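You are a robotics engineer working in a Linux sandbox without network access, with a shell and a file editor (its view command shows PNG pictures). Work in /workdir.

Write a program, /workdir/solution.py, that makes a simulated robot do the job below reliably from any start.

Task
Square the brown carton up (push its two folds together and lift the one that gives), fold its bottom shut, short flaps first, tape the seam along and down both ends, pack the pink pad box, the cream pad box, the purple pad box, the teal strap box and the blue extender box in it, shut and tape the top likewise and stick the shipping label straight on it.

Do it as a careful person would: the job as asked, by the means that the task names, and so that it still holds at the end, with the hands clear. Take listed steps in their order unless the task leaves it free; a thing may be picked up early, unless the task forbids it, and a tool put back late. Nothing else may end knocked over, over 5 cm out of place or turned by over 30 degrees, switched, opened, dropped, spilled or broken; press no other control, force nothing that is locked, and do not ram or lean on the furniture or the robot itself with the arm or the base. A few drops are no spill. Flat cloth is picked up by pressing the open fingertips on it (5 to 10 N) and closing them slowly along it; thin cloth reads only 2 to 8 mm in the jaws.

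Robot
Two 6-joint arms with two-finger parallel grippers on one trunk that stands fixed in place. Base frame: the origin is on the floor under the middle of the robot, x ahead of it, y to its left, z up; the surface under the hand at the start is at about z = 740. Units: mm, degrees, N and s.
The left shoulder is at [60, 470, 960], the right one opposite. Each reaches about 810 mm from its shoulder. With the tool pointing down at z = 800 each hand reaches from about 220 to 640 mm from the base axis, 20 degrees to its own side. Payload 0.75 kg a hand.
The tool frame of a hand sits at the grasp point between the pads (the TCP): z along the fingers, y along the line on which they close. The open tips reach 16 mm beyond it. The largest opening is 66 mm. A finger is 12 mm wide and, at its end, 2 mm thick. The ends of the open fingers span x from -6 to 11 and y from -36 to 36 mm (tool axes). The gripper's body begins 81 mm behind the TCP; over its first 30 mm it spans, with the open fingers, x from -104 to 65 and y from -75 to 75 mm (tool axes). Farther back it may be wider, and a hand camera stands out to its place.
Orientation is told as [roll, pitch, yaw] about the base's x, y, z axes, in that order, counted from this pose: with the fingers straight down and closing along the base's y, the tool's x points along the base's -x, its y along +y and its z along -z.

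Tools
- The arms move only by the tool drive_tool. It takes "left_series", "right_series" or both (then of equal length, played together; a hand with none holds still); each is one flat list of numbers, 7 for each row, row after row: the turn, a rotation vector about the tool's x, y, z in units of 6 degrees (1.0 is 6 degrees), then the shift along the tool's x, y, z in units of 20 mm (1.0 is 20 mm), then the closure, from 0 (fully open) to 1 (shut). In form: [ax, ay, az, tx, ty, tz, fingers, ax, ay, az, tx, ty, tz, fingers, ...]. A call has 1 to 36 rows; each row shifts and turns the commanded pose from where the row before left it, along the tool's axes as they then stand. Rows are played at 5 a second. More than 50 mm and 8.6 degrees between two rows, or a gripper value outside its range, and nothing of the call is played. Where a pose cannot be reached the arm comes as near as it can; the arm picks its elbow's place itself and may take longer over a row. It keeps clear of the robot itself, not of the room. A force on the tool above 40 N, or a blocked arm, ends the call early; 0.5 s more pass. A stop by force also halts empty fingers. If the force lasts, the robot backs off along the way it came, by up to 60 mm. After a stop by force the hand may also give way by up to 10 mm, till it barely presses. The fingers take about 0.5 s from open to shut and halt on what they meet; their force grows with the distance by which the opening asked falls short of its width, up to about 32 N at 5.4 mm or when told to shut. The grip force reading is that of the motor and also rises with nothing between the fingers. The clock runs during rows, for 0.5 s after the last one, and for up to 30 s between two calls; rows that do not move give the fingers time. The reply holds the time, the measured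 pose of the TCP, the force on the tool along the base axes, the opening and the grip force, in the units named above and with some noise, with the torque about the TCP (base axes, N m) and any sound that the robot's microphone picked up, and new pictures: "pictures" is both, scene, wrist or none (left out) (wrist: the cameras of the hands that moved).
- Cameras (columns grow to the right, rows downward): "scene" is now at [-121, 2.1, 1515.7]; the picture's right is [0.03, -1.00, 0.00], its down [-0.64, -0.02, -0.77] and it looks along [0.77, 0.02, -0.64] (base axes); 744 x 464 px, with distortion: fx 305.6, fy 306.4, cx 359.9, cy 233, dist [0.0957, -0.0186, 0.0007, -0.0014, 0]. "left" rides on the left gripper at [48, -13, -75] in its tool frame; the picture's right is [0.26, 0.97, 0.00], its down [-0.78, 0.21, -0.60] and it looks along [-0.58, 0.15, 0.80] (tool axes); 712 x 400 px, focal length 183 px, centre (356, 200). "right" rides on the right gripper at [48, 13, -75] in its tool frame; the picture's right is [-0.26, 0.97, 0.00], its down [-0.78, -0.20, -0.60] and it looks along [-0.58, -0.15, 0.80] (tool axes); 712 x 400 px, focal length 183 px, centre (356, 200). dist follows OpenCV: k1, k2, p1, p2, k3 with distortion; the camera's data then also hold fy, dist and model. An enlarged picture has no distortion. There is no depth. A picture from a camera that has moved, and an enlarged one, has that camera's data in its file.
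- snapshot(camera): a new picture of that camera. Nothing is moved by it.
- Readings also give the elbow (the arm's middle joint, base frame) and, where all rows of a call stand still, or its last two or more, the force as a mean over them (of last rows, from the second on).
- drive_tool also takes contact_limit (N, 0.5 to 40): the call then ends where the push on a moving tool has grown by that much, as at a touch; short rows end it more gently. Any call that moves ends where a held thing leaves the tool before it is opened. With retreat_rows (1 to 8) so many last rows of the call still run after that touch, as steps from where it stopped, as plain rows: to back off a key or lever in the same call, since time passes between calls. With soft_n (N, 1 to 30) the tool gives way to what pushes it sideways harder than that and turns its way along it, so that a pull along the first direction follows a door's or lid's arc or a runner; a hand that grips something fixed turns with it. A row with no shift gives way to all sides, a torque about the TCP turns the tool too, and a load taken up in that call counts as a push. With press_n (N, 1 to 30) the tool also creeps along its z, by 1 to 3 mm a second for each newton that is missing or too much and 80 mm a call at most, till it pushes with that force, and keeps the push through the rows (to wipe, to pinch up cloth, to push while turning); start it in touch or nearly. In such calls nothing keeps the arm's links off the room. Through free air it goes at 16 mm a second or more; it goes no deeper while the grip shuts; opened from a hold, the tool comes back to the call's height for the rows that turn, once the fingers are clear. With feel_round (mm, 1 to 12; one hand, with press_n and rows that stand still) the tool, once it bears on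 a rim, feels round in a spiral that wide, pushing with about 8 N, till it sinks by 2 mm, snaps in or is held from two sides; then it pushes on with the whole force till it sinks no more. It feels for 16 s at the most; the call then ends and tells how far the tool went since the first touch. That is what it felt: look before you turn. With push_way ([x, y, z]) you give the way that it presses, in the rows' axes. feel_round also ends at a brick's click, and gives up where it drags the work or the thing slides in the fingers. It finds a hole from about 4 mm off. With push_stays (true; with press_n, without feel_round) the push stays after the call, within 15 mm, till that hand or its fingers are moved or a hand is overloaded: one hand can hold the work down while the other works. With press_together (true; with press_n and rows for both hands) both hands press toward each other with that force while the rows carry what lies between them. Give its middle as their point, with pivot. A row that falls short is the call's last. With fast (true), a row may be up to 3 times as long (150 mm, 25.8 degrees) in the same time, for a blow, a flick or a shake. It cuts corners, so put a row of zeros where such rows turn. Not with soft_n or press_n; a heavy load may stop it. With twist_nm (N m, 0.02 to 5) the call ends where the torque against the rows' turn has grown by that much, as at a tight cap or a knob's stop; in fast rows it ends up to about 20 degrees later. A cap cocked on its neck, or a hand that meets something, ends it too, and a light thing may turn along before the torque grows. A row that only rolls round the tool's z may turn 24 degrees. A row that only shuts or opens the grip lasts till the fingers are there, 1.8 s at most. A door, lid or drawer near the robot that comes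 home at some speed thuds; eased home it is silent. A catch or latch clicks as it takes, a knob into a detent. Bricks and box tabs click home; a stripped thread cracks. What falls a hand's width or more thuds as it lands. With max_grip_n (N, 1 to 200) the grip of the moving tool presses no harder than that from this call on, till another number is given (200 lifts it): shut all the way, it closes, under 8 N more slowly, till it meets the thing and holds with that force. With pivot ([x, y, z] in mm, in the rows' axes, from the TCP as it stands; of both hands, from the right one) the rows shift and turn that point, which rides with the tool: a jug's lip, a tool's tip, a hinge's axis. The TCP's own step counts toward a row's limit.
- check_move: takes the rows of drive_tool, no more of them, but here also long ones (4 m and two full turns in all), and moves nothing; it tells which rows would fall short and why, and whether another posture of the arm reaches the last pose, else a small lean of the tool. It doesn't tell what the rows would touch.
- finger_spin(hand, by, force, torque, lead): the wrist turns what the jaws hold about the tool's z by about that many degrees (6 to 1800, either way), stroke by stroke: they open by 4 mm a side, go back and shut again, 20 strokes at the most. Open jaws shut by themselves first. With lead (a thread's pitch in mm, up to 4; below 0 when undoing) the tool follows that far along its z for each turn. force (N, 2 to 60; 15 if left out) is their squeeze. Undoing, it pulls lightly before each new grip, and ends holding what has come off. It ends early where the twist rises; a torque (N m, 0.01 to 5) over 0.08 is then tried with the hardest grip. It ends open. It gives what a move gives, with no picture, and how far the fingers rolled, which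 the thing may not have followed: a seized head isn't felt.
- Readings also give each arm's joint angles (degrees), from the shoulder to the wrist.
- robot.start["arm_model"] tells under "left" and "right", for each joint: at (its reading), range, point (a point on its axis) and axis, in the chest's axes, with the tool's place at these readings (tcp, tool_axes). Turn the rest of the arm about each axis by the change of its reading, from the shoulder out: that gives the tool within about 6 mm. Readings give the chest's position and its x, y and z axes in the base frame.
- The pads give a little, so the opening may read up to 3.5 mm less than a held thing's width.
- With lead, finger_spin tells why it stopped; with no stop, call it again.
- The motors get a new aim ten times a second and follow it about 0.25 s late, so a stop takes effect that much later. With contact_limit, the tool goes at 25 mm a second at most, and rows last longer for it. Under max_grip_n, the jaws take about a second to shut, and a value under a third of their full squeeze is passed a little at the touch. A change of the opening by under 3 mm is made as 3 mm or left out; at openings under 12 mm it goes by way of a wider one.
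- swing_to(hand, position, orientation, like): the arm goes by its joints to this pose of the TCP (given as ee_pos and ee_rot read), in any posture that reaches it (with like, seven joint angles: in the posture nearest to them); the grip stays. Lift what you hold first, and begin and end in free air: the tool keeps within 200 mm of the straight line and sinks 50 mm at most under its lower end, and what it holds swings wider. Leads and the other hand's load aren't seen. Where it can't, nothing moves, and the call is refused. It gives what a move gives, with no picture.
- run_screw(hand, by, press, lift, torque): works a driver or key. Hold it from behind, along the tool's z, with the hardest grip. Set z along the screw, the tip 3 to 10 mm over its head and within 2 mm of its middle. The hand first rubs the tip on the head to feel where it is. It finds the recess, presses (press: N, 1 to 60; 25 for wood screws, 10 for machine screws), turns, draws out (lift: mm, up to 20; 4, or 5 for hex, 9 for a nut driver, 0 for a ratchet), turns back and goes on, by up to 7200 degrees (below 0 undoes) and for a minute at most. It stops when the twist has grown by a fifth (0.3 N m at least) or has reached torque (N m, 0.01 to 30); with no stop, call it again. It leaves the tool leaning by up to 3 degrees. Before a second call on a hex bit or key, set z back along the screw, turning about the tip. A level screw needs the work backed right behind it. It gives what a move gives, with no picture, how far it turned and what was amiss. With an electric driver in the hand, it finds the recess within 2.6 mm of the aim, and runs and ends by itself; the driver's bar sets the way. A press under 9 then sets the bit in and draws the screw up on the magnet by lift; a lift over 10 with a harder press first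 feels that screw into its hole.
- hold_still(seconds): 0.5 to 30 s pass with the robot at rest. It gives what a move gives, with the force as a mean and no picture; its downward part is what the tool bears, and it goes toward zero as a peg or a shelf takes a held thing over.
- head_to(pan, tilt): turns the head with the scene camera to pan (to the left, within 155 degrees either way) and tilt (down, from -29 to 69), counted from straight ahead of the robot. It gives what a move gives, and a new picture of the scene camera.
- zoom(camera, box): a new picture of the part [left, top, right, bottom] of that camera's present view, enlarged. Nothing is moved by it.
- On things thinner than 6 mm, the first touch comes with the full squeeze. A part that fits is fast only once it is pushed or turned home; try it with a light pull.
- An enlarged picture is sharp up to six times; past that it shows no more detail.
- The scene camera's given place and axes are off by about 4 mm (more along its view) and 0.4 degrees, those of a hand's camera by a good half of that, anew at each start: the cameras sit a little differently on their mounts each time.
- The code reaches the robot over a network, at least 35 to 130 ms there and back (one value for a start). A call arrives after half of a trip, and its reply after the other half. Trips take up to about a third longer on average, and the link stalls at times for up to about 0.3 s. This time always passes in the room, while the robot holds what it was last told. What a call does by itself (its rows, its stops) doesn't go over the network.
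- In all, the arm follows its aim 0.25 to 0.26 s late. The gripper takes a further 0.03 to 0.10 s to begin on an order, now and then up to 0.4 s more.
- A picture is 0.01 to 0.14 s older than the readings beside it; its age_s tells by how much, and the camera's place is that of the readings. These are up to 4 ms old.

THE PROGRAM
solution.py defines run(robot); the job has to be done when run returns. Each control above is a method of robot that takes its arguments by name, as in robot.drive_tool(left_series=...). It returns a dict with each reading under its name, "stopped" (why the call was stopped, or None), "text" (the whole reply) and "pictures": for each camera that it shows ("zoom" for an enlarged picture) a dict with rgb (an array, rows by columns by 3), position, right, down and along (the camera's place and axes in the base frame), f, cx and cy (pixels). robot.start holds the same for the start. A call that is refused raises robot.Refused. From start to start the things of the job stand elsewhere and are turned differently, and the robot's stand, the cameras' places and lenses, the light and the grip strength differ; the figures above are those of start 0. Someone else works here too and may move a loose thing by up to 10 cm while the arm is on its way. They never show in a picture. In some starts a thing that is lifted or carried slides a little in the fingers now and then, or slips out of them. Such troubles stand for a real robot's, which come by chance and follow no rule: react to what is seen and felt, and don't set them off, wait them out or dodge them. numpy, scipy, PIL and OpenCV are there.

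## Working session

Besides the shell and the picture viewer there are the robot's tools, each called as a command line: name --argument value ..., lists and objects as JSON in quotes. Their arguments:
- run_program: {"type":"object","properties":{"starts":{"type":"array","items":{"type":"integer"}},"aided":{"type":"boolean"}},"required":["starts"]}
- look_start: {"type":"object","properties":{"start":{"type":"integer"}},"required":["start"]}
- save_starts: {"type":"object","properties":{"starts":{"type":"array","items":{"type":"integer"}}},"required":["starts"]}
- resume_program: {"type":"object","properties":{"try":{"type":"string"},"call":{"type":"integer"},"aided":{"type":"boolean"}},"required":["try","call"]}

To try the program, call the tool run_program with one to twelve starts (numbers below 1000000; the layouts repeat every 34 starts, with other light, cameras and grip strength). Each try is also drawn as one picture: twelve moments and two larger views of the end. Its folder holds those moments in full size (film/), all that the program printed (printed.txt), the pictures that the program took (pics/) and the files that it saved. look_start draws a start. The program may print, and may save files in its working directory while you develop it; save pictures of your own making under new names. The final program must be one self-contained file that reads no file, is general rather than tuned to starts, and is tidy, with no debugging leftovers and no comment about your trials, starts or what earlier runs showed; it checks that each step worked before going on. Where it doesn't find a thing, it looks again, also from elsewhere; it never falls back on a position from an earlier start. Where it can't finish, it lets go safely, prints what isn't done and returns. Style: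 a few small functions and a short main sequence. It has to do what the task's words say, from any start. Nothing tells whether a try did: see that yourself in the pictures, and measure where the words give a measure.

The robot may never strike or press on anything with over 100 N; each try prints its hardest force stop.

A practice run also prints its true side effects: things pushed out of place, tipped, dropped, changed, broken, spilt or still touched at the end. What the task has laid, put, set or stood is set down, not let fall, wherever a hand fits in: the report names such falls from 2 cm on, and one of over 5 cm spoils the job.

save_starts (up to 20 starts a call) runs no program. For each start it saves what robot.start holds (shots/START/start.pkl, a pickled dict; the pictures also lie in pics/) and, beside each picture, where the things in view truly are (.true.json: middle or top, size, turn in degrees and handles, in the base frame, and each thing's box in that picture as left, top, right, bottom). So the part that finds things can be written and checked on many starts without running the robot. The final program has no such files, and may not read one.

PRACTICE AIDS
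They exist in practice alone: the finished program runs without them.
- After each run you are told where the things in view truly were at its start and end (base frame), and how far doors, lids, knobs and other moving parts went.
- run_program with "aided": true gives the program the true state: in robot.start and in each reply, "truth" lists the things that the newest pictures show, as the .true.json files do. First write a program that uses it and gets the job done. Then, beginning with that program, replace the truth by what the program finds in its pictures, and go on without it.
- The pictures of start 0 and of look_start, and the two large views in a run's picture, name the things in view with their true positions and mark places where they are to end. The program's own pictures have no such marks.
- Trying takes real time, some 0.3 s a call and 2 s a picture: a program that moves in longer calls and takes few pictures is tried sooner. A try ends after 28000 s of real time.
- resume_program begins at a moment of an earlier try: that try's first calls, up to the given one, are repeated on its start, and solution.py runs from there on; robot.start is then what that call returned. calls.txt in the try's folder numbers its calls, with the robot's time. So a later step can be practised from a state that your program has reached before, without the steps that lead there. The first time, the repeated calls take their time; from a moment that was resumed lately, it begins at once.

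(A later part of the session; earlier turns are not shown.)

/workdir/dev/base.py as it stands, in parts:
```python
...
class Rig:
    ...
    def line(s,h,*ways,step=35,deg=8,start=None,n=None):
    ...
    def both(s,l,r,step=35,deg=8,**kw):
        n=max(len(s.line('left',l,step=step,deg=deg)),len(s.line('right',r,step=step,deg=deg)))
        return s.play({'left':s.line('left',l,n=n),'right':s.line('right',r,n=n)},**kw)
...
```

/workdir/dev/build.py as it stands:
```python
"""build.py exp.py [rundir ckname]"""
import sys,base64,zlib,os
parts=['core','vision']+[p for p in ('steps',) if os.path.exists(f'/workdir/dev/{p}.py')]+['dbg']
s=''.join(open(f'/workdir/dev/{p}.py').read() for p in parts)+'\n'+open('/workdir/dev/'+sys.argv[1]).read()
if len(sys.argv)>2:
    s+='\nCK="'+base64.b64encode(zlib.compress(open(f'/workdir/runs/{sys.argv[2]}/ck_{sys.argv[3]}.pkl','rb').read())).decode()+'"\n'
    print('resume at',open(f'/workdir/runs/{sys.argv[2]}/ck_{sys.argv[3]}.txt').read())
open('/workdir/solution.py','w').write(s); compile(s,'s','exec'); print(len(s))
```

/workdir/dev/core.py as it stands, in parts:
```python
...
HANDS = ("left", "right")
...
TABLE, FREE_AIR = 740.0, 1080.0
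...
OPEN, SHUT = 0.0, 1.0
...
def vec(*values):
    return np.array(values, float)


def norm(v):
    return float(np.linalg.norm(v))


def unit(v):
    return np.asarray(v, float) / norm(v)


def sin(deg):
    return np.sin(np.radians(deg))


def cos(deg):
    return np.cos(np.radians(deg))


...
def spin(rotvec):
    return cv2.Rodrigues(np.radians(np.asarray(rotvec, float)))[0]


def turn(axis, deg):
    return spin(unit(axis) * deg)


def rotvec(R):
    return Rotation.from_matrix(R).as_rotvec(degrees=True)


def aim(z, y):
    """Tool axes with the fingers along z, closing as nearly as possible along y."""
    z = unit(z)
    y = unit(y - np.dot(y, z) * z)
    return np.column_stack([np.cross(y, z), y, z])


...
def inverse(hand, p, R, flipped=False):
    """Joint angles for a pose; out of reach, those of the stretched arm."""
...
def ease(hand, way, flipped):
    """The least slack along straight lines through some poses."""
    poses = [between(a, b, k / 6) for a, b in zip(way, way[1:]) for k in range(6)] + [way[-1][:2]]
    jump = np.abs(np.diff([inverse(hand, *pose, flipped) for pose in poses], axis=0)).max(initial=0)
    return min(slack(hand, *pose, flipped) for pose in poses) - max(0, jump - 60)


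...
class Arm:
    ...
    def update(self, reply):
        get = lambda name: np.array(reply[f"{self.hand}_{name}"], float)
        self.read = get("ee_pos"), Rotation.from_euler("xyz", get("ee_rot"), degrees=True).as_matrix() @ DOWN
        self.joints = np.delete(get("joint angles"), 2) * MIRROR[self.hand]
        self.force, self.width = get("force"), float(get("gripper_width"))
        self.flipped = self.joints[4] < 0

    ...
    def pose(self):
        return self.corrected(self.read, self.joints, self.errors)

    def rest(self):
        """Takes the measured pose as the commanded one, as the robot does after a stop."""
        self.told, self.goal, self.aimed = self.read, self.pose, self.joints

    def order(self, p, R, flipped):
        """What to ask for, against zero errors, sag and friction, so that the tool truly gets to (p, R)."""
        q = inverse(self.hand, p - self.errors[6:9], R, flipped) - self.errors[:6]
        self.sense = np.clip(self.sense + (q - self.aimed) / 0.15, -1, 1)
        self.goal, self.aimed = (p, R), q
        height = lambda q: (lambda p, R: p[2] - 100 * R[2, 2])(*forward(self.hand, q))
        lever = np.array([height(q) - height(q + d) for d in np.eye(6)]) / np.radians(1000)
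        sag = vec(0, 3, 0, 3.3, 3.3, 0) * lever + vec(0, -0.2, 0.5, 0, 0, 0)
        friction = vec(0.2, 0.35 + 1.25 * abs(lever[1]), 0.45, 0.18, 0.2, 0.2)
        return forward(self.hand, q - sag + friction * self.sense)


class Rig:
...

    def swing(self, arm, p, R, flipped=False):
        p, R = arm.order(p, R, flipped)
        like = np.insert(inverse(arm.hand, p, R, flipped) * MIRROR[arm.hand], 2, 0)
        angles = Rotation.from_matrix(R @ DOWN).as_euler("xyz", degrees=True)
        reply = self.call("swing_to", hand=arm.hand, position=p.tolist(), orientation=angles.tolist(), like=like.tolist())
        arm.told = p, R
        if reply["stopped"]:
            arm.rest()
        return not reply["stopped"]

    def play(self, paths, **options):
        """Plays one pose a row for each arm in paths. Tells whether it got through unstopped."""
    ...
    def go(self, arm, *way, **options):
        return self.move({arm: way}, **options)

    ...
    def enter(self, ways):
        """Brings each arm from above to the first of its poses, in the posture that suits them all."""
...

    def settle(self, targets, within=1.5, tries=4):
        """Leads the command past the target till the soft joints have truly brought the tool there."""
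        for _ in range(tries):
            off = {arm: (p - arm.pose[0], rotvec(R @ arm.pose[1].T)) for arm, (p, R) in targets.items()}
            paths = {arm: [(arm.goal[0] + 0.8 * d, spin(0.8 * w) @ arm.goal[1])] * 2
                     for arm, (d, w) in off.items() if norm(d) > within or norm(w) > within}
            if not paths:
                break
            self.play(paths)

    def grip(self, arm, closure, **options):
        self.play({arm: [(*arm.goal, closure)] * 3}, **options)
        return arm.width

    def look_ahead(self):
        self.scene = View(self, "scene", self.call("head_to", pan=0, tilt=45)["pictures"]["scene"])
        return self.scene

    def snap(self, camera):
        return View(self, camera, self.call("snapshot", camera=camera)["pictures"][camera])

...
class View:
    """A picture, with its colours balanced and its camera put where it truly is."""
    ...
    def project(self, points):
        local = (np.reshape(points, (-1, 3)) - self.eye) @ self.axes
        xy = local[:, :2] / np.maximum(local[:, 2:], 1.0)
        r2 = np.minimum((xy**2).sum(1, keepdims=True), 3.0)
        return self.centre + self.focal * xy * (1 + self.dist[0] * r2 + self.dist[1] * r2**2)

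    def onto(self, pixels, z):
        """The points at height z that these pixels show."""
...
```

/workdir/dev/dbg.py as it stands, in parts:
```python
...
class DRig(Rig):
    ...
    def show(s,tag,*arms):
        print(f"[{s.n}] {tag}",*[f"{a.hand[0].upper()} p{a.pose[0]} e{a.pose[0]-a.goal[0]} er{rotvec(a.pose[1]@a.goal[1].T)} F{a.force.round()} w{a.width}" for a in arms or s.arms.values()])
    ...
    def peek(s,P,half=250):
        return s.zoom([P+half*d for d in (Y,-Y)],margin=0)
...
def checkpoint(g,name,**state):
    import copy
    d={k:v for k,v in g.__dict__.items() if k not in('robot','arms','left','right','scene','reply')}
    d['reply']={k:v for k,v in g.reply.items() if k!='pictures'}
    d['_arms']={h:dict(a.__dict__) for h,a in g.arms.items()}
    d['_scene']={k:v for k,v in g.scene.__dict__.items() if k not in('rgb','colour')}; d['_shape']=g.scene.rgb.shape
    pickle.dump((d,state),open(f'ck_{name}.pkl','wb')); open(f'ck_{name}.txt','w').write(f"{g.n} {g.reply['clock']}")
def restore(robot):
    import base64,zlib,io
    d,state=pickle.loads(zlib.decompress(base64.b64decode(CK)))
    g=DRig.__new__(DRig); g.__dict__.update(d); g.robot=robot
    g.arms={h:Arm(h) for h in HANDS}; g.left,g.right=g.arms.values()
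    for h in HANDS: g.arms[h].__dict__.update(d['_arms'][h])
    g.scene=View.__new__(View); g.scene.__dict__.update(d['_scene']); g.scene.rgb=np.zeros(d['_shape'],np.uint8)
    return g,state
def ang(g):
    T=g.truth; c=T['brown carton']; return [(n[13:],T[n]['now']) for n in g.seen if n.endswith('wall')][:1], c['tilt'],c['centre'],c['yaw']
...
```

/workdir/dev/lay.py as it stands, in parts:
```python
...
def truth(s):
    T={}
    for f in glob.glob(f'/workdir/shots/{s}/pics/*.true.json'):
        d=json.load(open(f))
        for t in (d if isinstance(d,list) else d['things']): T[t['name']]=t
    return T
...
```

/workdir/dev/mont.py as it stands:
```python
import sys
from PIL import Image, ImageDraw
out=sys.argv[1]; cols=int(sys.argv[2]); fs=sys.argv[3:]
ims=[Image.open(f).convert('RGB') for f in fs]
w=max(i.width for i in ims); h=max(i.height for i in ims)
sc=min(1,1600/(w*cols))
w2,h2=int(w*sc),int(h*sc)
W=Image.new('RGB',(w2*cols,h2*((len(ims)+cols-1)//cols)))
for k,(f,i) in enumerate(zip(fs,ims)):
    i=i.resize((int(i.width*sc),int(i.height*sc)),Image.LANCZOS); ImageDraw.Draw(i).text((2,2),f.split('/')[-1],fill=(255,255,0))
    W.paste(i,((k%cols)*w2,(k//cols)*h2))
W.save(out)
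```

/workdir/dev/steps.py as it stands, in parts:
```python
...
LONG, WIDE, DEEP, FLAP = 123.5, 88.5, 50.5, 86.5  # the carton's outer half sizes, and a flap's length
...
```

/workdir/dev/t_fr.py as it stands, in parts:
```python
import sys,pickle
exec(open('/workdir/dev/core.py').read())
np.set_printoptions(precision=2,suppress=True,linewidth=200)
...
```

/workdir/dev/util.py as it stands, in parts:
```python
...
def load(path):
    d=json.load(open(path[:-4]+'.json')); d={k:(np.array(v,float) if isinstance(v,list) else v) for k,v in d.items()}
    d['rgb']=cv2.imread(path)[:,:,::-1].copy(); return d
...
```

View /workdir/view/a.png

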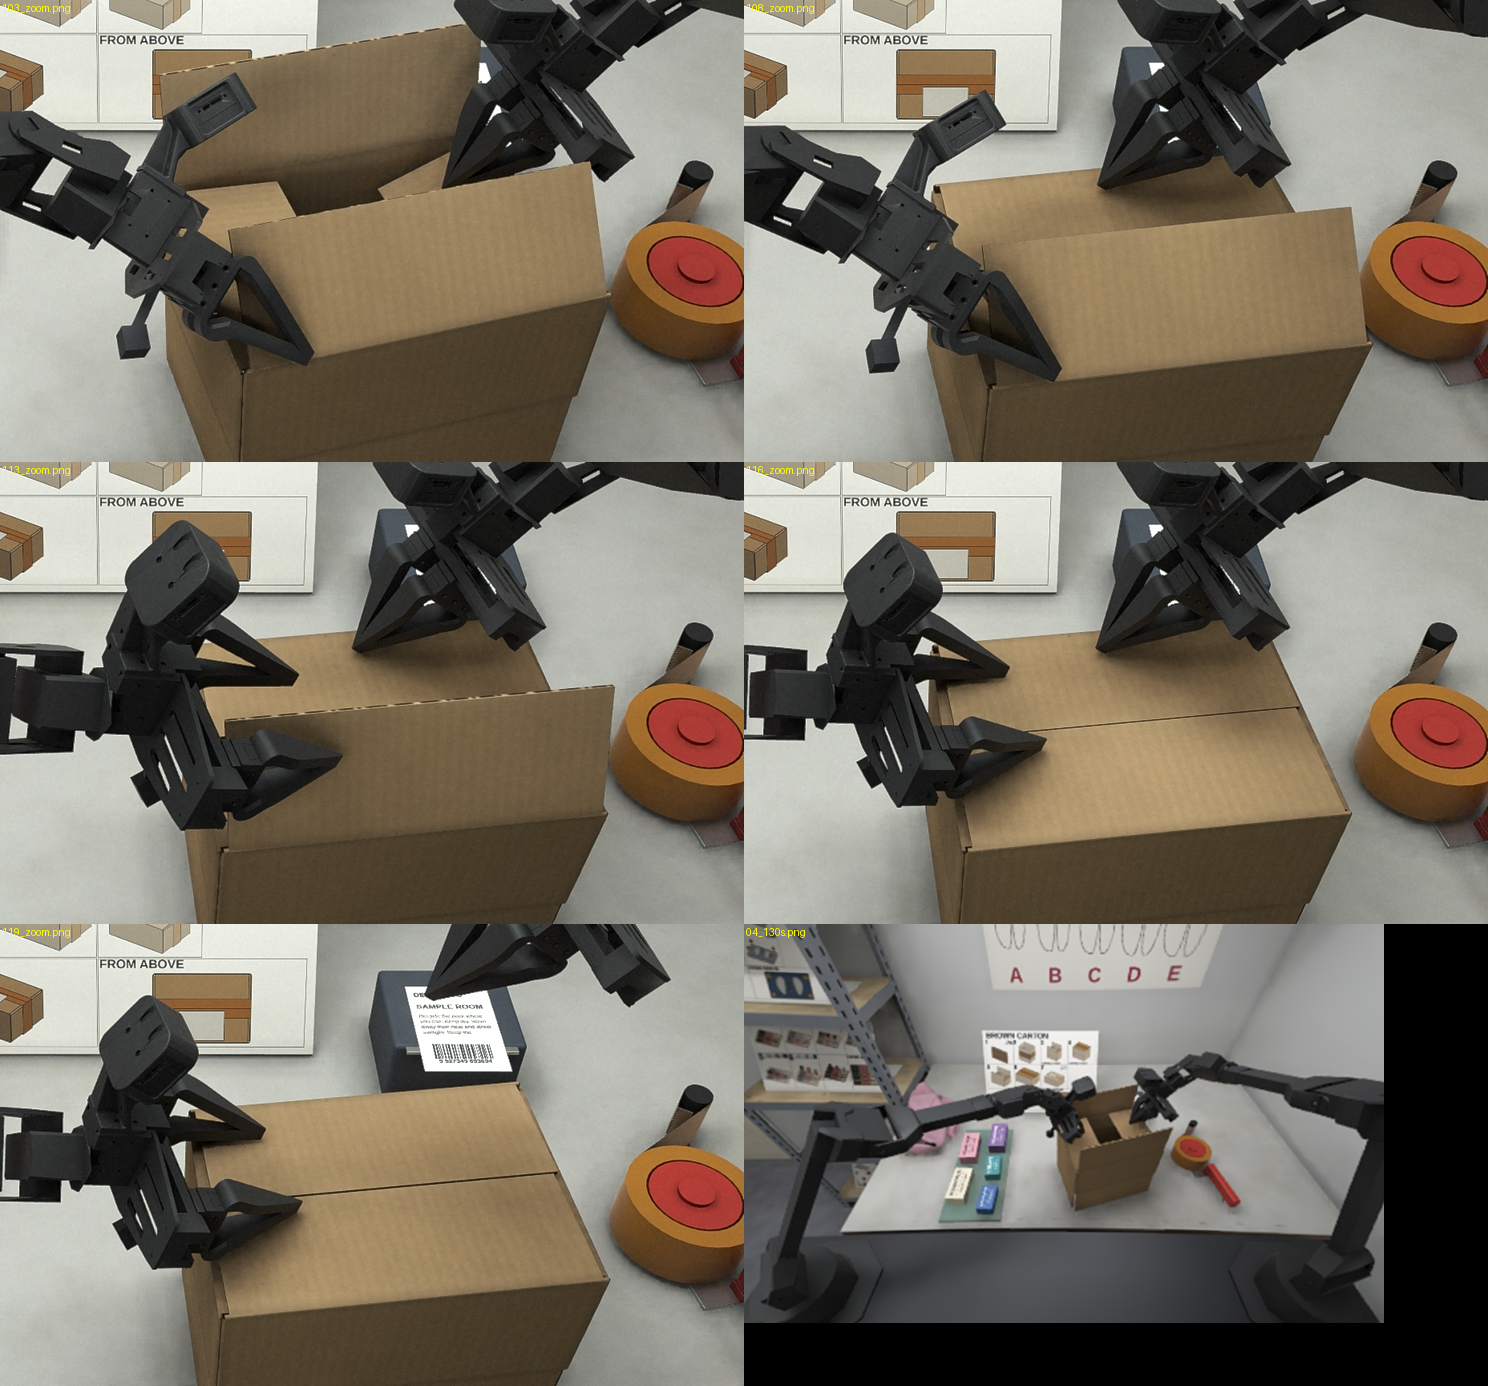

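```bash
cd /workdir
ls runs/018_start6 runs/018_start6/pics | head -60; cat dev/e10.py; cat runs/035_start6/ck_held.txt; python3 - <<'E'
import json,glob
for s in (6,0,1,2,3):
    for f in glob.glob(f'/workdir/shots/{s}/pics/*scene*.true.json'):
        T=json.load(open(f)); T=T if isinstance(T,list) else T.get('things',T)
        for t in T:
            if 'gun' in t['name'] or 'tape' in t['name']: print(s,t)
E
```

```text
runs/018_start6:
calls.txt
film
film.png
pics
printed.txt
solution.py
v27.pkl
v30.pkl
v33.pkl
v36.pkl
v39.pkl
v42.pkl

runs/018_start6/pics:
028_scene.json
028_scene.png
029_zoom.json
029_zoom.png
031_right.json
031_right.png
032_zoom.json
032_zoom.png
035_right.json
035_right.png
036_zoom.json
036_zoom.png
038_right.json
038_right.png
039_zoom.json
039_zoom.png
041_right.json
041_right.png
042_zoom.json
042_zoom.png
045_right.json
045_right.png
046_zoom.json
046_zoom.png
048_right.json
048_right.png
049_zoom.json
049_zoom.png
def run(robot):
    g,st=restore(robot); L,Rt=g.left,g.right
    G=vec(444,-455,769); a=turn(Z,10)@X; b=np.cross(Z,a)
    g.look_ahead()
    box=np.array([G+i*160*a+j*70*b for i in(-1,1) for j in(-1,1)])
    g.zoom(box,margin=0)
    def look(eye,at,up):
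        # put the right wrist camera at eye, with 'at' in the upper part of its picture
        al=unit(at-eye); right=unit(np.cross(al,up)); down=np.cross(al,right)
        Rc=np.column_stack([right,down,al])@turn(X,-22)
        M=Rotation.from_matrix(np.column_stack([[-0.26,0.97,0],[-0.78,-0.20,-0.60],[-0.58,-0.15,0.80]])).as_matrix()
        R=Rc@M.T; p=eye-R@vec(48,13,-75)
        fl=slack('right',p,R,True)>slack('right',p,R,False)
        print(p,slack('right',p,R,fl),fl)
        try: g.swing(Rt,p,R,fl)
        except Exception as e: print(e); return
        v=g.snap('right'); z=g.zoom([at+55*d for d in(X,-X,Y,-Y)],v,margin=0)
        pickle.dump({k:x for k,x in z.__dict__.items() if k not in('arm','colour')},open(f'v{g.n}.pkl','wb'))
    N=G+100*a
    look(N+170*Z+5*a,N,a)
    look(N+170*Z+70*b-30*a,N,a)
    look(G+170*Z,G,a)
    look(G-90*a+170*Z,G-90*a,a)
    look(N+120*Z+140*b,N,Z)
    look(G-70*a+120*Z+140*b,G-70*a,Z)
89 167.5
```

```bash
cd /workdir && python3 dev/mont.py view/a.png 2 $(ls runs/018_start6/pics/*zoom.png) ; head -c 1500 shots/6/pics/*scene*.true.json; grep -l "gun" shots/*/pics/*.true.json | head -20
```

```text
{"time_s": 0.0, "things": [{"name": "brown carton", "centre": [420.0, -65.0, 742.0], "size": [240.0, 101.0, 4.0], "yaw": -90.0, "tilt": 0, "foot_top_z": [740.0, 743.0]}, {"name": "pink pad box", "centre": [493.0, 284.0, 767.0], "size": [105.0, 52.0, 38.0], "yaw": 3.0, "tilt": 0, "foot_top_z": [748.0, 786.0], "box": [299, 244, 326, 280]}, {"name": "brown carton inside", "top": [375.0, -65.0, 828.0], "size": [228.0, 158.0], "yaw": -90.0}, {"name": "cream pad box", "centre": [348.0, 282.0, 767.0], "size": [105.0, 52.0, 38.0], "yaw": -2.0, "tilt": 0, "foot_top_z": [748.0, 786.0], "box": [278, 281, 314, 326]}, {"name": "purple pad box", "centre":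 [538.0, 198.0, 767.0], "size": [105.0, 52.0, 38.0], "yaw": 1.0, "tilt": 0, "foot_top_z": [748.0, 786.0], "box": [332, 238, 357, 273]}, {"name": "teal strap box", "centre": [415.0, 197.0, 764.0], "size": [75.0, 45.0, 32.0], "yaw": 4.0, "tilt": 0, "foot_top_z": [748.0, 780.0], "box": [324, 273, 345, 303]}, {"name": "blue extender box", "centre": [303.0, 196.0, 764.0], "size": [75.0, 45.0, 32.0], "yaw": -3.0, "tilt": 0, "foot_top_z": [748.0, 780.0], "box": [310, 305, 337, 341]}, {"name": "shipping label", "centre": [654.0, -275.0, 815.0], "size": [76.0, 114.0, 0.0], "yaw": -90.0, "tilt": 0, "foot_top_z": [814.0, 816.0], "box": [493, 223, 526, 255]}, {"name": "goods board", "centre": [423.0, 240.0, 744.0], "size": [170.0, 350.0, 8.0], "yaw": -89.0, "tilt": 0, "foot_top_z": [740.0, 748.0], "box": [268, 240, 361, 352]}, {"name": "brown carton lshots/23/pics/000_left.true.json
shots/23/pics/000_right.true.json
shots/23/pics/000_scene.true.json
```

View /workdir/view/a.png

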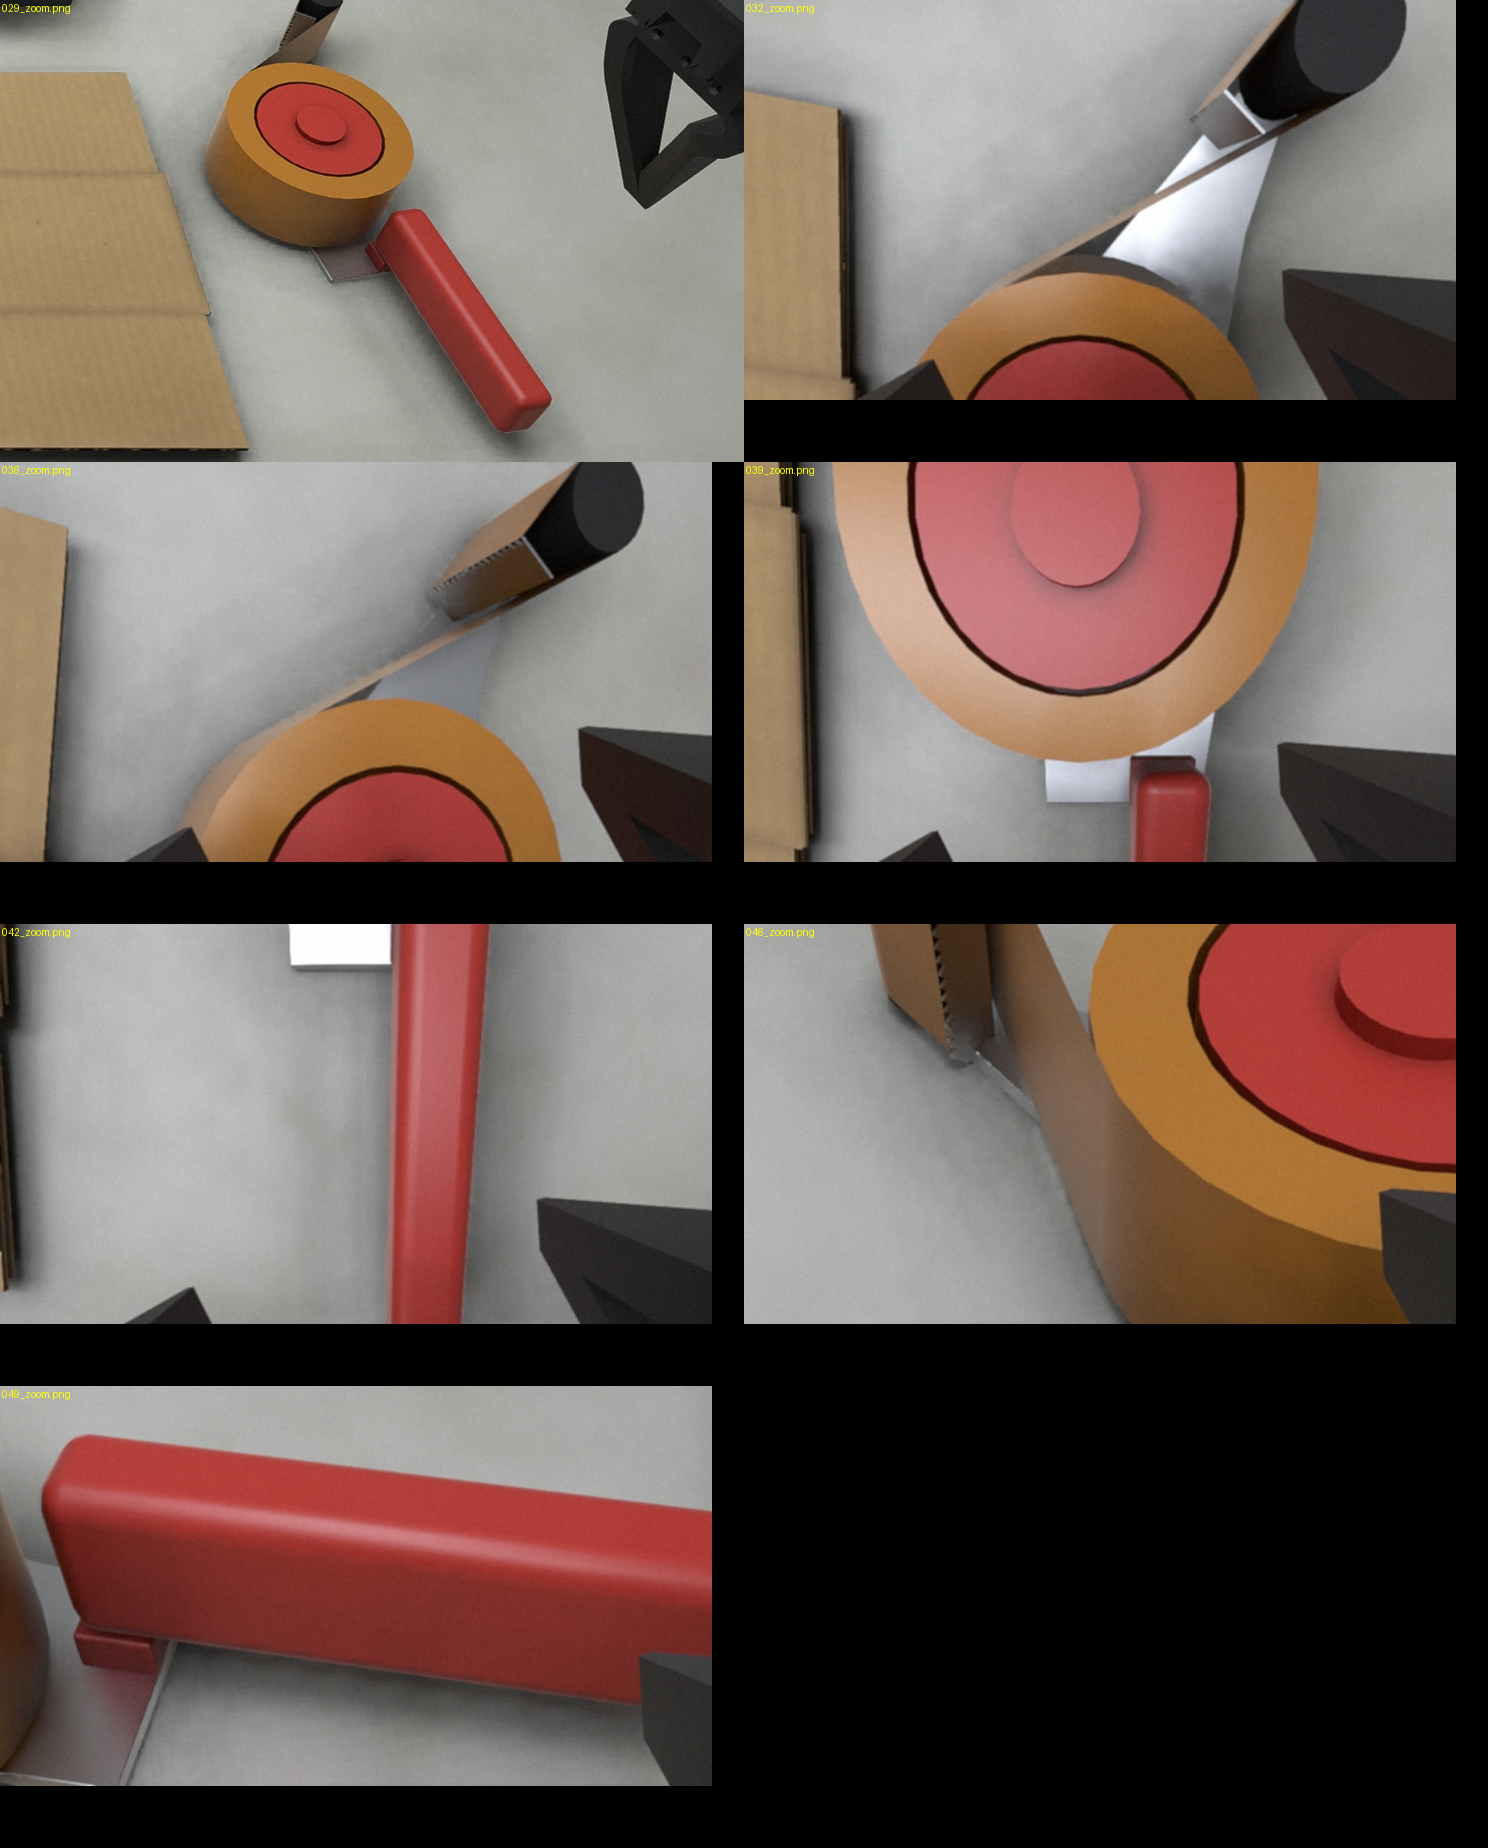

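```bash
cd /workdir && python3 - <<'E'
import json
T=json.load(open('shots/23/pics/000_scene.true.json'))['things']
for t in T:
    if 'gun' in t['name'] or 'tape' in t['name']: print(t)
exec(open('dev/core.py').read())
import pickle
np.set_printoptions(precision=1,suppress=True)
def load(n):
    v=View.__new__(View); v.__dict__.update(pickle.load(open(f'runs/018_start6/v{n}.pkl','rb'))); return v
V={n:load(n) for n in (27,30,33,36,39,42)}
def tri(obs):
    A=np.zeros((3,3));b=np.zeros(3)
    for n,px in obs:
        v=V[n]; d=unit(v.onto(px,700)[0]-v.eye); P=np.eye(3)-np.outer(d,d); A+=P; b+=P@v.eye
    p=np.linalg.solve(A,b); return p,[V[n].project(p)[0]-px for n,px in obs]
print('roller top',tri([(27,(1350-744,35)),(30,(594,499-462))]))
print('blade tip top',tri([(27,(1226-744,91)),(30,(526,538-462))]))
print('blade root top',tri([(27,(1264-744,133)),(30,(553,577-462))]))
print('blade tip bottom',tri([(27,(1192-744,119)),(30,(427,599-462))]))
G=vec(444,-455,769); a=turn(Z,10)@X; b=np.cross(Z,a)
ims=[]
for n,z in ((27,795),(30,795),(33,795),(33,787),(36,787)):
    v=V[n]; A,B=np.meshgrid(np.arange(180,-180,-.5),np.arange(80,-80,-.5),indexing='ij')
    P=G*vec(1,1,0)+A[...,None]*a+B[...,None]*b+z*Z
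    px=v.project(P.reshape(-1,3)).reshape(*A.shape,2).astype(np.float32)
    im=cv2.remap(v.rgb,px[...,0],px[...,1],cv2.INTER_LINEAR)
    for k in range(0,720,40): cv2.line(im,(0,k),(320,k),(0,255,0),1); cv2.putText(im,str(180-k//2),(0,k+10),0,.35,(0,255,255))
    for k in range(0,320,40): cv2.line(im,(k,0),(k,720),(0,255,0),1); cv2.putText(im,str(80-k//2),(k,715),0,.35,(0,255,255))
    ims.append(im)
cv2.imwrite('view/a.png',np.hstack(ims)[:,:,::-1])
E
```

```text
{'name': 'red tape gun', 'centre': [487.0, -432.0, 769.0], 'size': [307.0, 125.0, 58.0], 'yaw': 3.0, 'tilt': 0, 'foot_top_z': [740.0, 798.0], 'handles': [[395.0, -455.0, 769.0]], 'box': [516, 254, 591, 360]}
roller top (array([ 594.7, -485. ,  789.4]), [array([-2.1, -6.7]), array([1.7, 5.7])])
blade tip top (array([ 576. , -459.5,  797.4]), [array([0.7, 2. ]), array([-0.5, -1.9])])
blade root top (array([ 569.8, -470.4,  796.6]), [array([0.2, 0.5]), array([-0.2, -0.5])])
blade tip bottom (array([ 576.8, -461.1,  740.1]), [array([1.3, 3.5]), array([-1.2, -3.4])])
```

View /workdir/view/a.png

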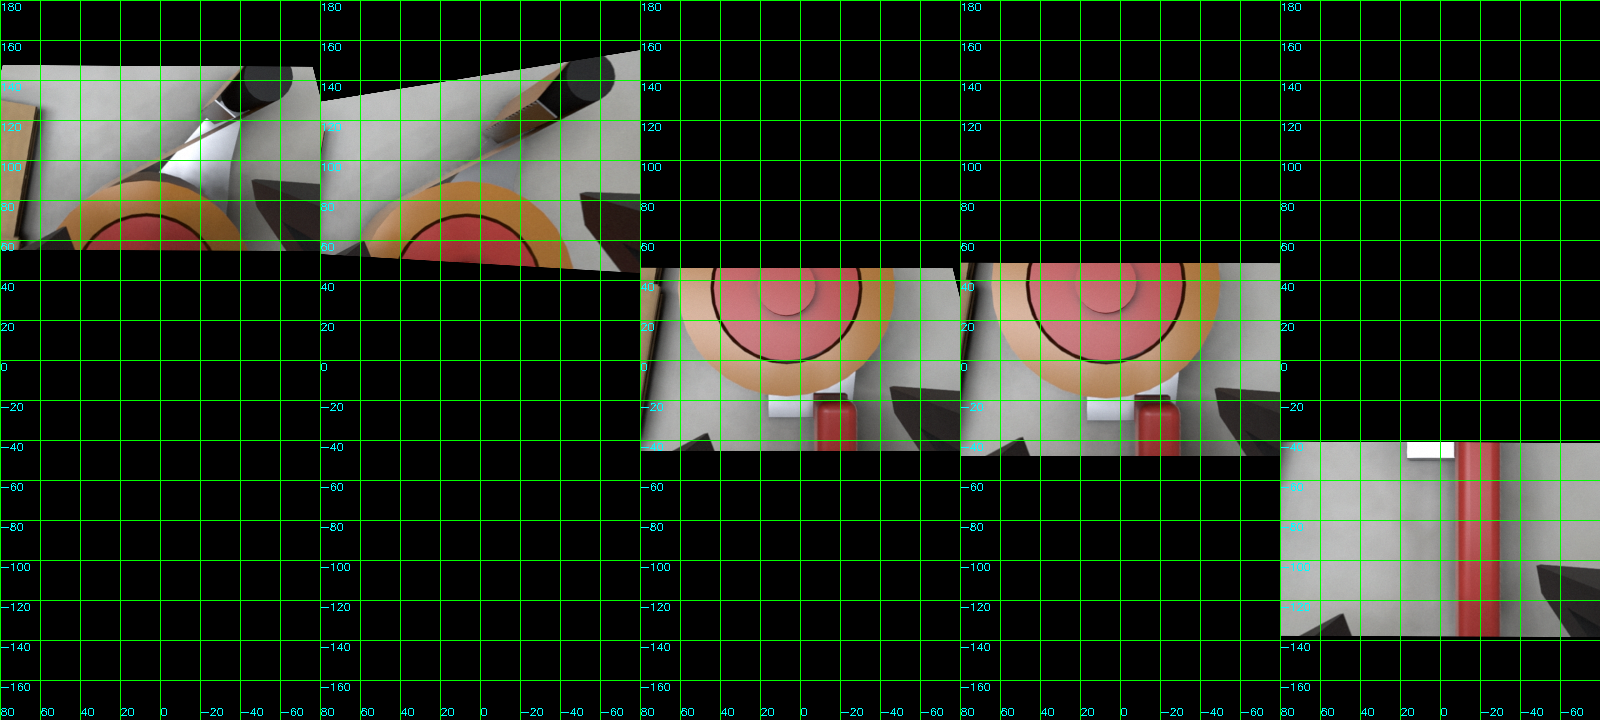

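```bash
cd /workdir
python3 - <<'E'
s=open('dev/core.py').read()
s=s.replace("""        self.told, self.goal, self.aimed = self.read, self.pose, self.joints
""","""        self.told, self.goal, self.aimed, self.trim = self.read, self.pose, self.joints, np.zeros(6)
""")
s=s.replace("""        q = inverse(self.hand, p - self.errors[6:9], R, flipped) - self.errors[:6]
""","""        q = inverse(self.hand, p + self.trim[:3] - self.errors[6:9], spin(self.trim[3:]) @ R, flipped) - self.errors[:6]
""")
s=s.replace("""    def swing(self, arm, p, R, flipped=False):
""","""    def swing(self, arm, p, R, flipped=False):
        arm.trim = np.zeros(6)
""")
a=s.index("    def settle("); b=s.index("    def grip(")
s=s[:a]+'''    def settle(self, *arms, within=1.5, tries=3):
        """Trims the command till the soft joints have truly brought each tool to its goal."""
        for _ in range(tries):
            off = {arm: np.r_[arm.goal[0] - arm.pose[0], rotvec(arm.goal[1] @ arm.pose[1].T)] for arm in arms}
            off = {arm: miss for arm, miss in off.items() if norm(miss) > within}
            if not off:
                break
            for arm, miss in off.items():
                arm.trim = np.clip(arm.trim + 0.8 * miss, -15, 15)
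            self.play({arm: [arm.goal] * 2 for arm in off})

'''+s[b:]
open('dev/core.py','w').write(s)
s=open('dev/dbg.py').read()
s=s.replace("    for h in HANDS: g.arms[h].__dict__.update(d['_arms'][h])","    for h in HANDS: g.arms[h].trim=np.zeros(6); g.arms[h].__dict__.update(d['_arms'][h])")
s+='''def tapes(g): return [{k:v for k,v in g.truth[n].items() if k!='box'} for n in g.seen if 'tape' in n]
'''
open('dev/dbg.py','w').write(s)
E
cat >> dev/steps.py <<'E'


ROLLER, ROLLER_RADIUS = vec(105, -61, 0), 12.5  # from the middle of the roll, with x along the handle to the nose
GUN_GRIP = vec(-102, -25.5, -6), aim(vec(sin(35), 0, -cos(35)), Y)


def gun_on(rim, R, along, height, lean, grip=GUN_GRIP):
    """The hand's pose when the gun's roller is at this place on the seam's plane, the handle leaning back by lean."""
    axes = R @ turn(Y, lean) @ np.column_stack([-Z, X, -Y])
    return rim + R @ vec(along, 0, height) + axes @ (grip[0] - ROLLER), axes @ grip[1]
E
cat > dev/e17.py <<'E'
def run(robot):
    g,st=restore(robot); L,Rt=g.left,g.right
    rim=vec(369,-151,TABLE+137+54); R=turn(Z,-83)
    A=turn(Z,10); O=vec(444,-455,769)+A@vec(37,7,0)
    pick=(O+A@GUN_GRIP[0],A@GUN_GRIP[1],OPEN)
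    G=lambda *p: gun_on(rim,R,*p)
    up=(pick[0]+150*Z,pick[1])
    way=[(pick[0]+60*Z,pick[1],OPEN),pick,up,G(LONG+80,30,15),G(LONG,-40,15),G(0,12,15),G(-LONG-60,12,25)]
    print(ease('right',way,False),ease('right',way,True),[inverse('right',*w[:2],True) for w in way])
    g.enter({Rt:way}); g.look_ahead(); g.go(Rt,pick,step=15); g.settle(Rt); g.show('at',Rt)
    def gun(t):
        T=g.truth['red tape gun']; p,Q=Rt.pose
        print(t,'F',Rt.force,'T',g.reply['right_torque'],'e',p-Rt.goal[0],rotvec(Q@Rt.goal[1].T),'w',Rt.width,'rel',Q.T@(np.array(T['centre'])-p),Q.T@(np.array(T['handles'][0])-p),'gun' if 'red tape gun' in g.seen else 'OLD')
    gun('open'); g.grip(Rt,SHUT); gun('shut'); g.peek(O,200)
    g.go(Rt,up,step=15); gun('up'); g.peek(O+150*Z,200)
    g.go(Rt,way[3],step=25); gun('vertical'); g.peek(rim+150*R[:,0]+50*Z,250)
    checkpoint(g,'gun',rim=rim,R=R)
    g.go(Rt,G(LONG+30,-40,15),step=15); g.settle(Rt); gun('before'); g.snap('right')
    g.go(Rt,G(LONG+4,-40,15),step=5); gun('press'); print(ang(g)[1:],tapes(g)); g.peek(rim+120*R[:,0],150)
    g.go(Rt,G(LONG+4,0,15),step=5); gun('rise'); print(ang(g)[1:],tapes(g)); g.peek(rim+120*R[:,0],150)
    g.go(Rt,G(LONG-3,5,15),G(LONG-60,3,15),step=5); gun('top'); print(ang(g)[1:],tapes(g)); g.peek(rim+120*R[:,0],150)
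    g.go(Rt,G(-20,3,15),step=10); gun('mid'); print(ang(g)[1:],tapes(g)); g.peek(rim,200)
    checkpoint(g,'mid',rim=rim,R=R)
E
python3 dev/build.py e17.py 035_start6 held
```

```text
resume at 89 167.5
38219
```

resume_program --try "035_start6" --call 89 --aided true

```text
start 6: the program ran to its end; ended at 202 s after 23 calls; force stops 0; side effects: order carton left is still touched; order carton back bottom is still touched; order carton front bottom is still touched; order gun is still touched; picture: runs/036_start6/film.png
truly, at the start (base frame, mm): brown carton middle [420.0, -65.0, 742.0], turned -90.0 degrees; pink pad box middle [493.0, 284.0, 767.0], turned 3.0 degrees; brown carton inside top [375.0, -65.0, 828.0], turned -90.0 degrees; cream pad box middle [348.0, 282.0, 767.0], turned -2.0 degrees; purple pad box middle [538.0, 198.0, 767.0], turned 1.0 degrees; teal strap box middle [415.0, 197.0, 764.0], turned 4.0 degrees; blue extender box middle [303.0, 196.0, 764.0], turned -3.0 degrees; shipping label middle [654.0, -275.0, 815.0], turned -90.0 degrees; goods board middle [423.0, 240.0, 744.0], turned -89.0 degrees; brown carton left bottom flap middle [330.0, -30.0, 749.0], turned to 0.0 degrees (shut 90.0, open 0.0); brown carton front bottom flap middle [326.0, -65.0, 742.0], turned to 0.0 degrees (shut 90.0, open 0.0); brown carton left wall middle [420.0, -30.0, 749.0], turned to 2.0 degrees (shut 90.0, open 0.0); brown carton back bottom flap middle [326.0, -235.0, 752.0], turned to 0.0 degrees (shut 90.0, open 0.0); brown carton back wall middle [420.0, -235.0, 752.0], turned to 178.0 degrees (shut 90.0, open 0.0); brown carton left top flap middle [510.0, -30.0, 749.0], turned to 0.0 degrees (shut 90.0,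 open 0.0); brown carton front top flap middle [514.0, -65.0, 742.0], turned to 0.0 degrees (shut 90.0, open 0.0)
truly, at the end (base frame, mm): brown carton middle [275.0, -123.0, 876.0], turned -84.0 degrees; pink pad box middle [493.0, 284.0, 767.0], turned 3.0 degrees; brown carton inside top [361.0, -113.0, 921.0], turned -84.0 degrees; cream pad box middle [348.0, 282.0, 767.0], turned -2.0 degrees; purple pad box middle [538.0, 198.0, 767.0], turned 1.0 degrees; teal strap box middle [415.0, 197.0, 764.0], turned 4.0 degrees; blue extender box middle [303.0, 196.0, 764.0], turned -3.0 degrees; shipping label middle [654.0, -275.0, 815.0], turned -90.0 degrees; brown carton left bottom flap middle [352.0, -37.0, 923.0], turned to 89.7 degrees (shut 90.0, open 0.0); brown carton back bottom flap middle [405.0, -111.0, 927.0], turned to 89.6 degrees (shut 90.0, open 0.0); brown carton front bottom flap middle [318.0, -118.0, 927.0], turned to 89.9 degrees (shut 90.0, open 0.0); red tape gun middle [391.0, -272.0, 1077.0], turned -88.0 degrees; brown carton left wall middle [349.0, 6.0, 876.0], turned to 89.1 degrees (shut 90.0, open 0.0); brown carton back wall middle [448.0, -107.0, 876.0], turned to 90.9 degrees (shut 90.0, open 0.0); brown carton right bottom flap middle [370.0, -193.0, 923.0], turned to 89.7 degrees (shut 90.0, open 0.0); brown carton left top flap middle [349.0, 6.0, 787.0], turned to -0.0 degrees (shut 90.0, open 0.0)
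truly, parts that move: brown carton left bottom flap turns from 90 (shut) to 0 (open) degrees: 0 at the start, 0 to 97.5 on the way, 89.7 at the end; brown carton front bottom flap turns from 90 (shut) to 0 (open) degrees: 0 at the start, -0.5 to 90 on the way, 89.9 at the end; brown carton left wall turns from 90 (shut) to 0 (open) degrees: 2 at the start, 2 to 92.2 on the way, 89.1 at the end; brown carton back bottom flap turns from 90 (shut) to 0 (open) degrees: 0 at the start, -12.8 to 90.2 on the way, 89.6 at the end; brown carton back wall turns from 90 (shut) to 0 (open) degrees: 178 at the start, 87.8 to 178 on the way, 90.9 at the end; brown carton left top flap turns from 90 (shut) to 0 (open) degrees: 0 at the start, 0 to 0 on the way, -0 at the end; brown carton front top flap turns from 90 (shut) to 0 (open) degrees: 0 at the start, 0 to 2 on the way, 2 at the end; brown carton right bottom flap turns from 90 (shut) to 0 (open) degrees: -0 at the start, -0 to 111.5 on the way, 89.7 at the end
[0.3 0.  0.2] [0.  0.1 0. ] w 66.0 rel [-53.1  19.2  30. ] [ 23.4   2.2 -23.5] gun
shut F [ 3.4  1.4 -2.1] T [-0.14, 0.5, -0.07] e [ 0.1 -1.3  0.6] [-0.3 -0.1  0.3] w 21.6 rel [-53.5  21.1  30.7] [ 23.2   3.6 -23. ] gun
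up F [  1.8   1.1 -13.9] T [-0.19, 0.13, -0.14] e [-3.5 -0.1 -4.4] [-0.1  0.8  0.3] w 21.6 rel [-53.2  20.9  32.1] [ 22.6   3.3 -23. ] gun
  ! 101 ['right hand out of reach, approached as far as the arm can: row 21 (row 21: joint 6 at its end (1 is at the shoulder); short by 4.0 mm and 4.0 degrees)']
vertical F [ -8.1  -1.3 -10.5] T [0.04, -0.31, -0.13] e [0. 0. 0.] [0. 0. 0.] w 21.6 rel [-60.9  15.4  31.1] [ 15.4  -1.  -23.4] gun
  ! 103 ['right hand out of reach, approached as far as the arm can: row 2 (row 2: joint 6 at its end (1 is at the shoulder); short by 8.0 mm and 2.0 degrees)']
before F [-2.3 -2.4 -1.3] T [0.02, 0.03, 0.01] e [0. 0. 0.] [0. 0. 0.] w 21.6 rel [-60.4  15.7  30.8] [ 14.9  -0.8 -23.6] gun
press F [ 0.3 -5.8  2.1] T [-0.55, 0.35, -0.05] e [ 1.4 -0.6  3.9] [-1.8 -1.2  0.4] w 21.6 rel [-61.1  15.9  30.7] [ 14.8  -2.9 -23.4] gun
(90, [279.0, -161.0, 876.0], -83.0) [{'name': 'red tape gun', 'centre': [394.0, -366.0, 1016.0], 'size': [307.0, 125.0, 58.0], 'yaw': 91.0, 'tilt': 91, 'foot_top_z': [852.0, 1180.0], 'handles': [[392.0, -369.0, 1111.0]]}]
rise F [  3.8  -2.1 -11.6] T [-0.41, -0.33, 0.07] e [0.7 1.  2.7] [-1.6 -1.1  0.5] w 21.6 rel [-60.5  15.8  31.3] [ 15.3  -3.3 -22.8] gun
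(90, [279.0, -161.0, 876.0], -83.0) [{'name': 'red tape gun', 'centre': [394.0, -364.0, 1055.0], 'size': [307.0, 125.0, 58.0], 'yaw': 91.0, 'tilt': 91, 'foot_top_z': [892.0, 1219.0], 'handles': [[392.0, -367.0, 1150.0]]}]
  ! 109 ['heard: rip']
top F [ -5.4 -13.3   0.7] T [-1.03, -0.24, -0.03] e [ 2.8 -7.9 16.6] [-3.4 -3.6  0.7] w 23.2 rel [-59.7  24.   29.1] [ 14.4  -6.7 -21.9] gun
(90, [278.0, -144.0, 876.0], -83.0) [{'name': 'red tape gun', 'centre': [391.0, -320.0, 1072.0], 'size': [307.0, 125.0, 58.0], 'yaw': 55.0, 'tilt': 92, 'foot_top_z': [915.0, 1229.0], 'handles': [[385.0, -308.0, 1166.0]]}]
  ! 111 ['stopped in row 9 (right hand): the arm was blocked; the commanded pose is now the measured one']
mid F [4.6 6.4 2. ] T [-0.62, 0.02, -0.2] e [0. 0. 0.] [0. 0. 0.] w 25.8 rel [-57.4  32.8  24.1] [ 15.7  -8.9 -20.3] gun
(90, [275.0, -123.0, 876.0], -84.0) [{'name': 'red tape gun', 'centre': [391.0, -272.0, 1078.0], 'size': [307.0, 125.0, 58.0], 'yaw': -87.0, 'tilt': 87, 'foot_top_z': [915.0, 1241.0], 'handles': [[385.0, -239.0, 1167.0]]}]
```

```bash
cd /workdir && head -12 runs/036_start6/printed.txt | cut -c1-600; python3 dev/mont.py view/a.png 2 $(ls runs/036_start6/pics/*{zoom,right}.png | sort | tail -8)
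```

```text
-295.63308524127945 -296.65288127164604 [array([ -9.3,   3.7, 149.8, -57.7, -13. ,  41. ]), array([ -9.3,  19.9, 149.6, -26.3, -25.3,   8.1]), array([  -9.3,  -15.1,  144. , -147.5,  -20.7,  133.2]), array([  -5.6,  -31.8,  118.8, -151.4,  -42.6,  -16.9]), array([ 18.4, -31. , 131.7, 177.6, -23. ,  21. ]), array([ 47.7, -21.1, 114.3, 140.6, -41.6,  67.7]), array([ 64.5,  -1.5,  99.5, 127.2, -44.7,  97.1])]
[96] at R p[ 383.5 -484.5  763.2] e[0.3 0.  0.2] er[0.  0.1 0. ] F[ 1.  0. -7.] w66.0
open F [ 0.8  0.2 -7. ] T [-0.09, 0.19, 0.04] e [0.3 0.  0.2] [0.  0.1 0. ] w 66.0 rel [-53.1  19.2  30. ] [ 23.4   2.2 -23.5] gun
shut F [ 3.4  1.4 -2.1] T [-0.14, 0.5, -0.07] e [ 0.1 -1.3  0.6] [-0.3 -0.1  0.3] w 21.6 rel [-53.5  21.1  30.7] [ 23.2   3.6 -23. ] gun
up F [  1.8   1.1 -13.9] T [-0.19, 0.13, -0.14] e [-3.5 -0.1 -4.4] [-0.1  0.8  0.3] w 21.6 rel [-53.2  20.9  32.1] [ 22.6   3.3 -23. ] gun
  ! 101 ['right hand out of reach, approached as far as the arm can: row 21 (row 21: joint 6 at its end (1 is at the shoulder); short by 4.0 mm and 4.0 degrees)']
vertical F [ -8.1  -1.3 -10.5] T [0.04, -0.31, -0.13] e [0. 0. 0.] [0. 0. 0.] w 21.6 rel [-60.9  15.4  31.1] [ 15.4  -1.  -23.4] gun
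  ! 103 ['right hand out of reach, approached as far as the arm can: row 2 (row 2: joint 6 at its end (1 is at the shoulder); short by 8.0 mm and 2.0 degrees)']
before F [-2.3 -2.4 -1.3] T [0.02, 0.03, 0.01] e [0. 0. 0.] [0. 0. 0.] w 21.6 rel [-60.4  15.7  30.8] [ 14.9  -0.8 -23.6] gun
press F [ 0.3 -5.8  2.1] T [-0.55, 0.35, -0.05] e [ 1.4 -0.6  3.9] [-1.8 -1.2  0.4] w 21.6 rel [-61.1  15.9  30.7] [ 14.8  -2.9 -23.4] gun
(90, [279.0, -161.0, 876.0], -83.0) [{'name': 'red tape gun', 'centre': [394.0, -366.0, 1016.0], 'size': [307.0, 125.0, 58.0], 'yaw': 91.0, 'tilt': 91, 'foot_top_z': [852.0, 1180.0], 'handles': [[392.0, -369.0, 1111.0]]}]
rise F [  3.8  -2.1 -11.6] T [-0.41, -0.33, 0.07] e [0.7 1.  2.7] [-1.6 -1.1  0.5] w 21.6 rel [-60.5  15.8  31.3] [ 15.3  -3.3 -22.8] gun
```

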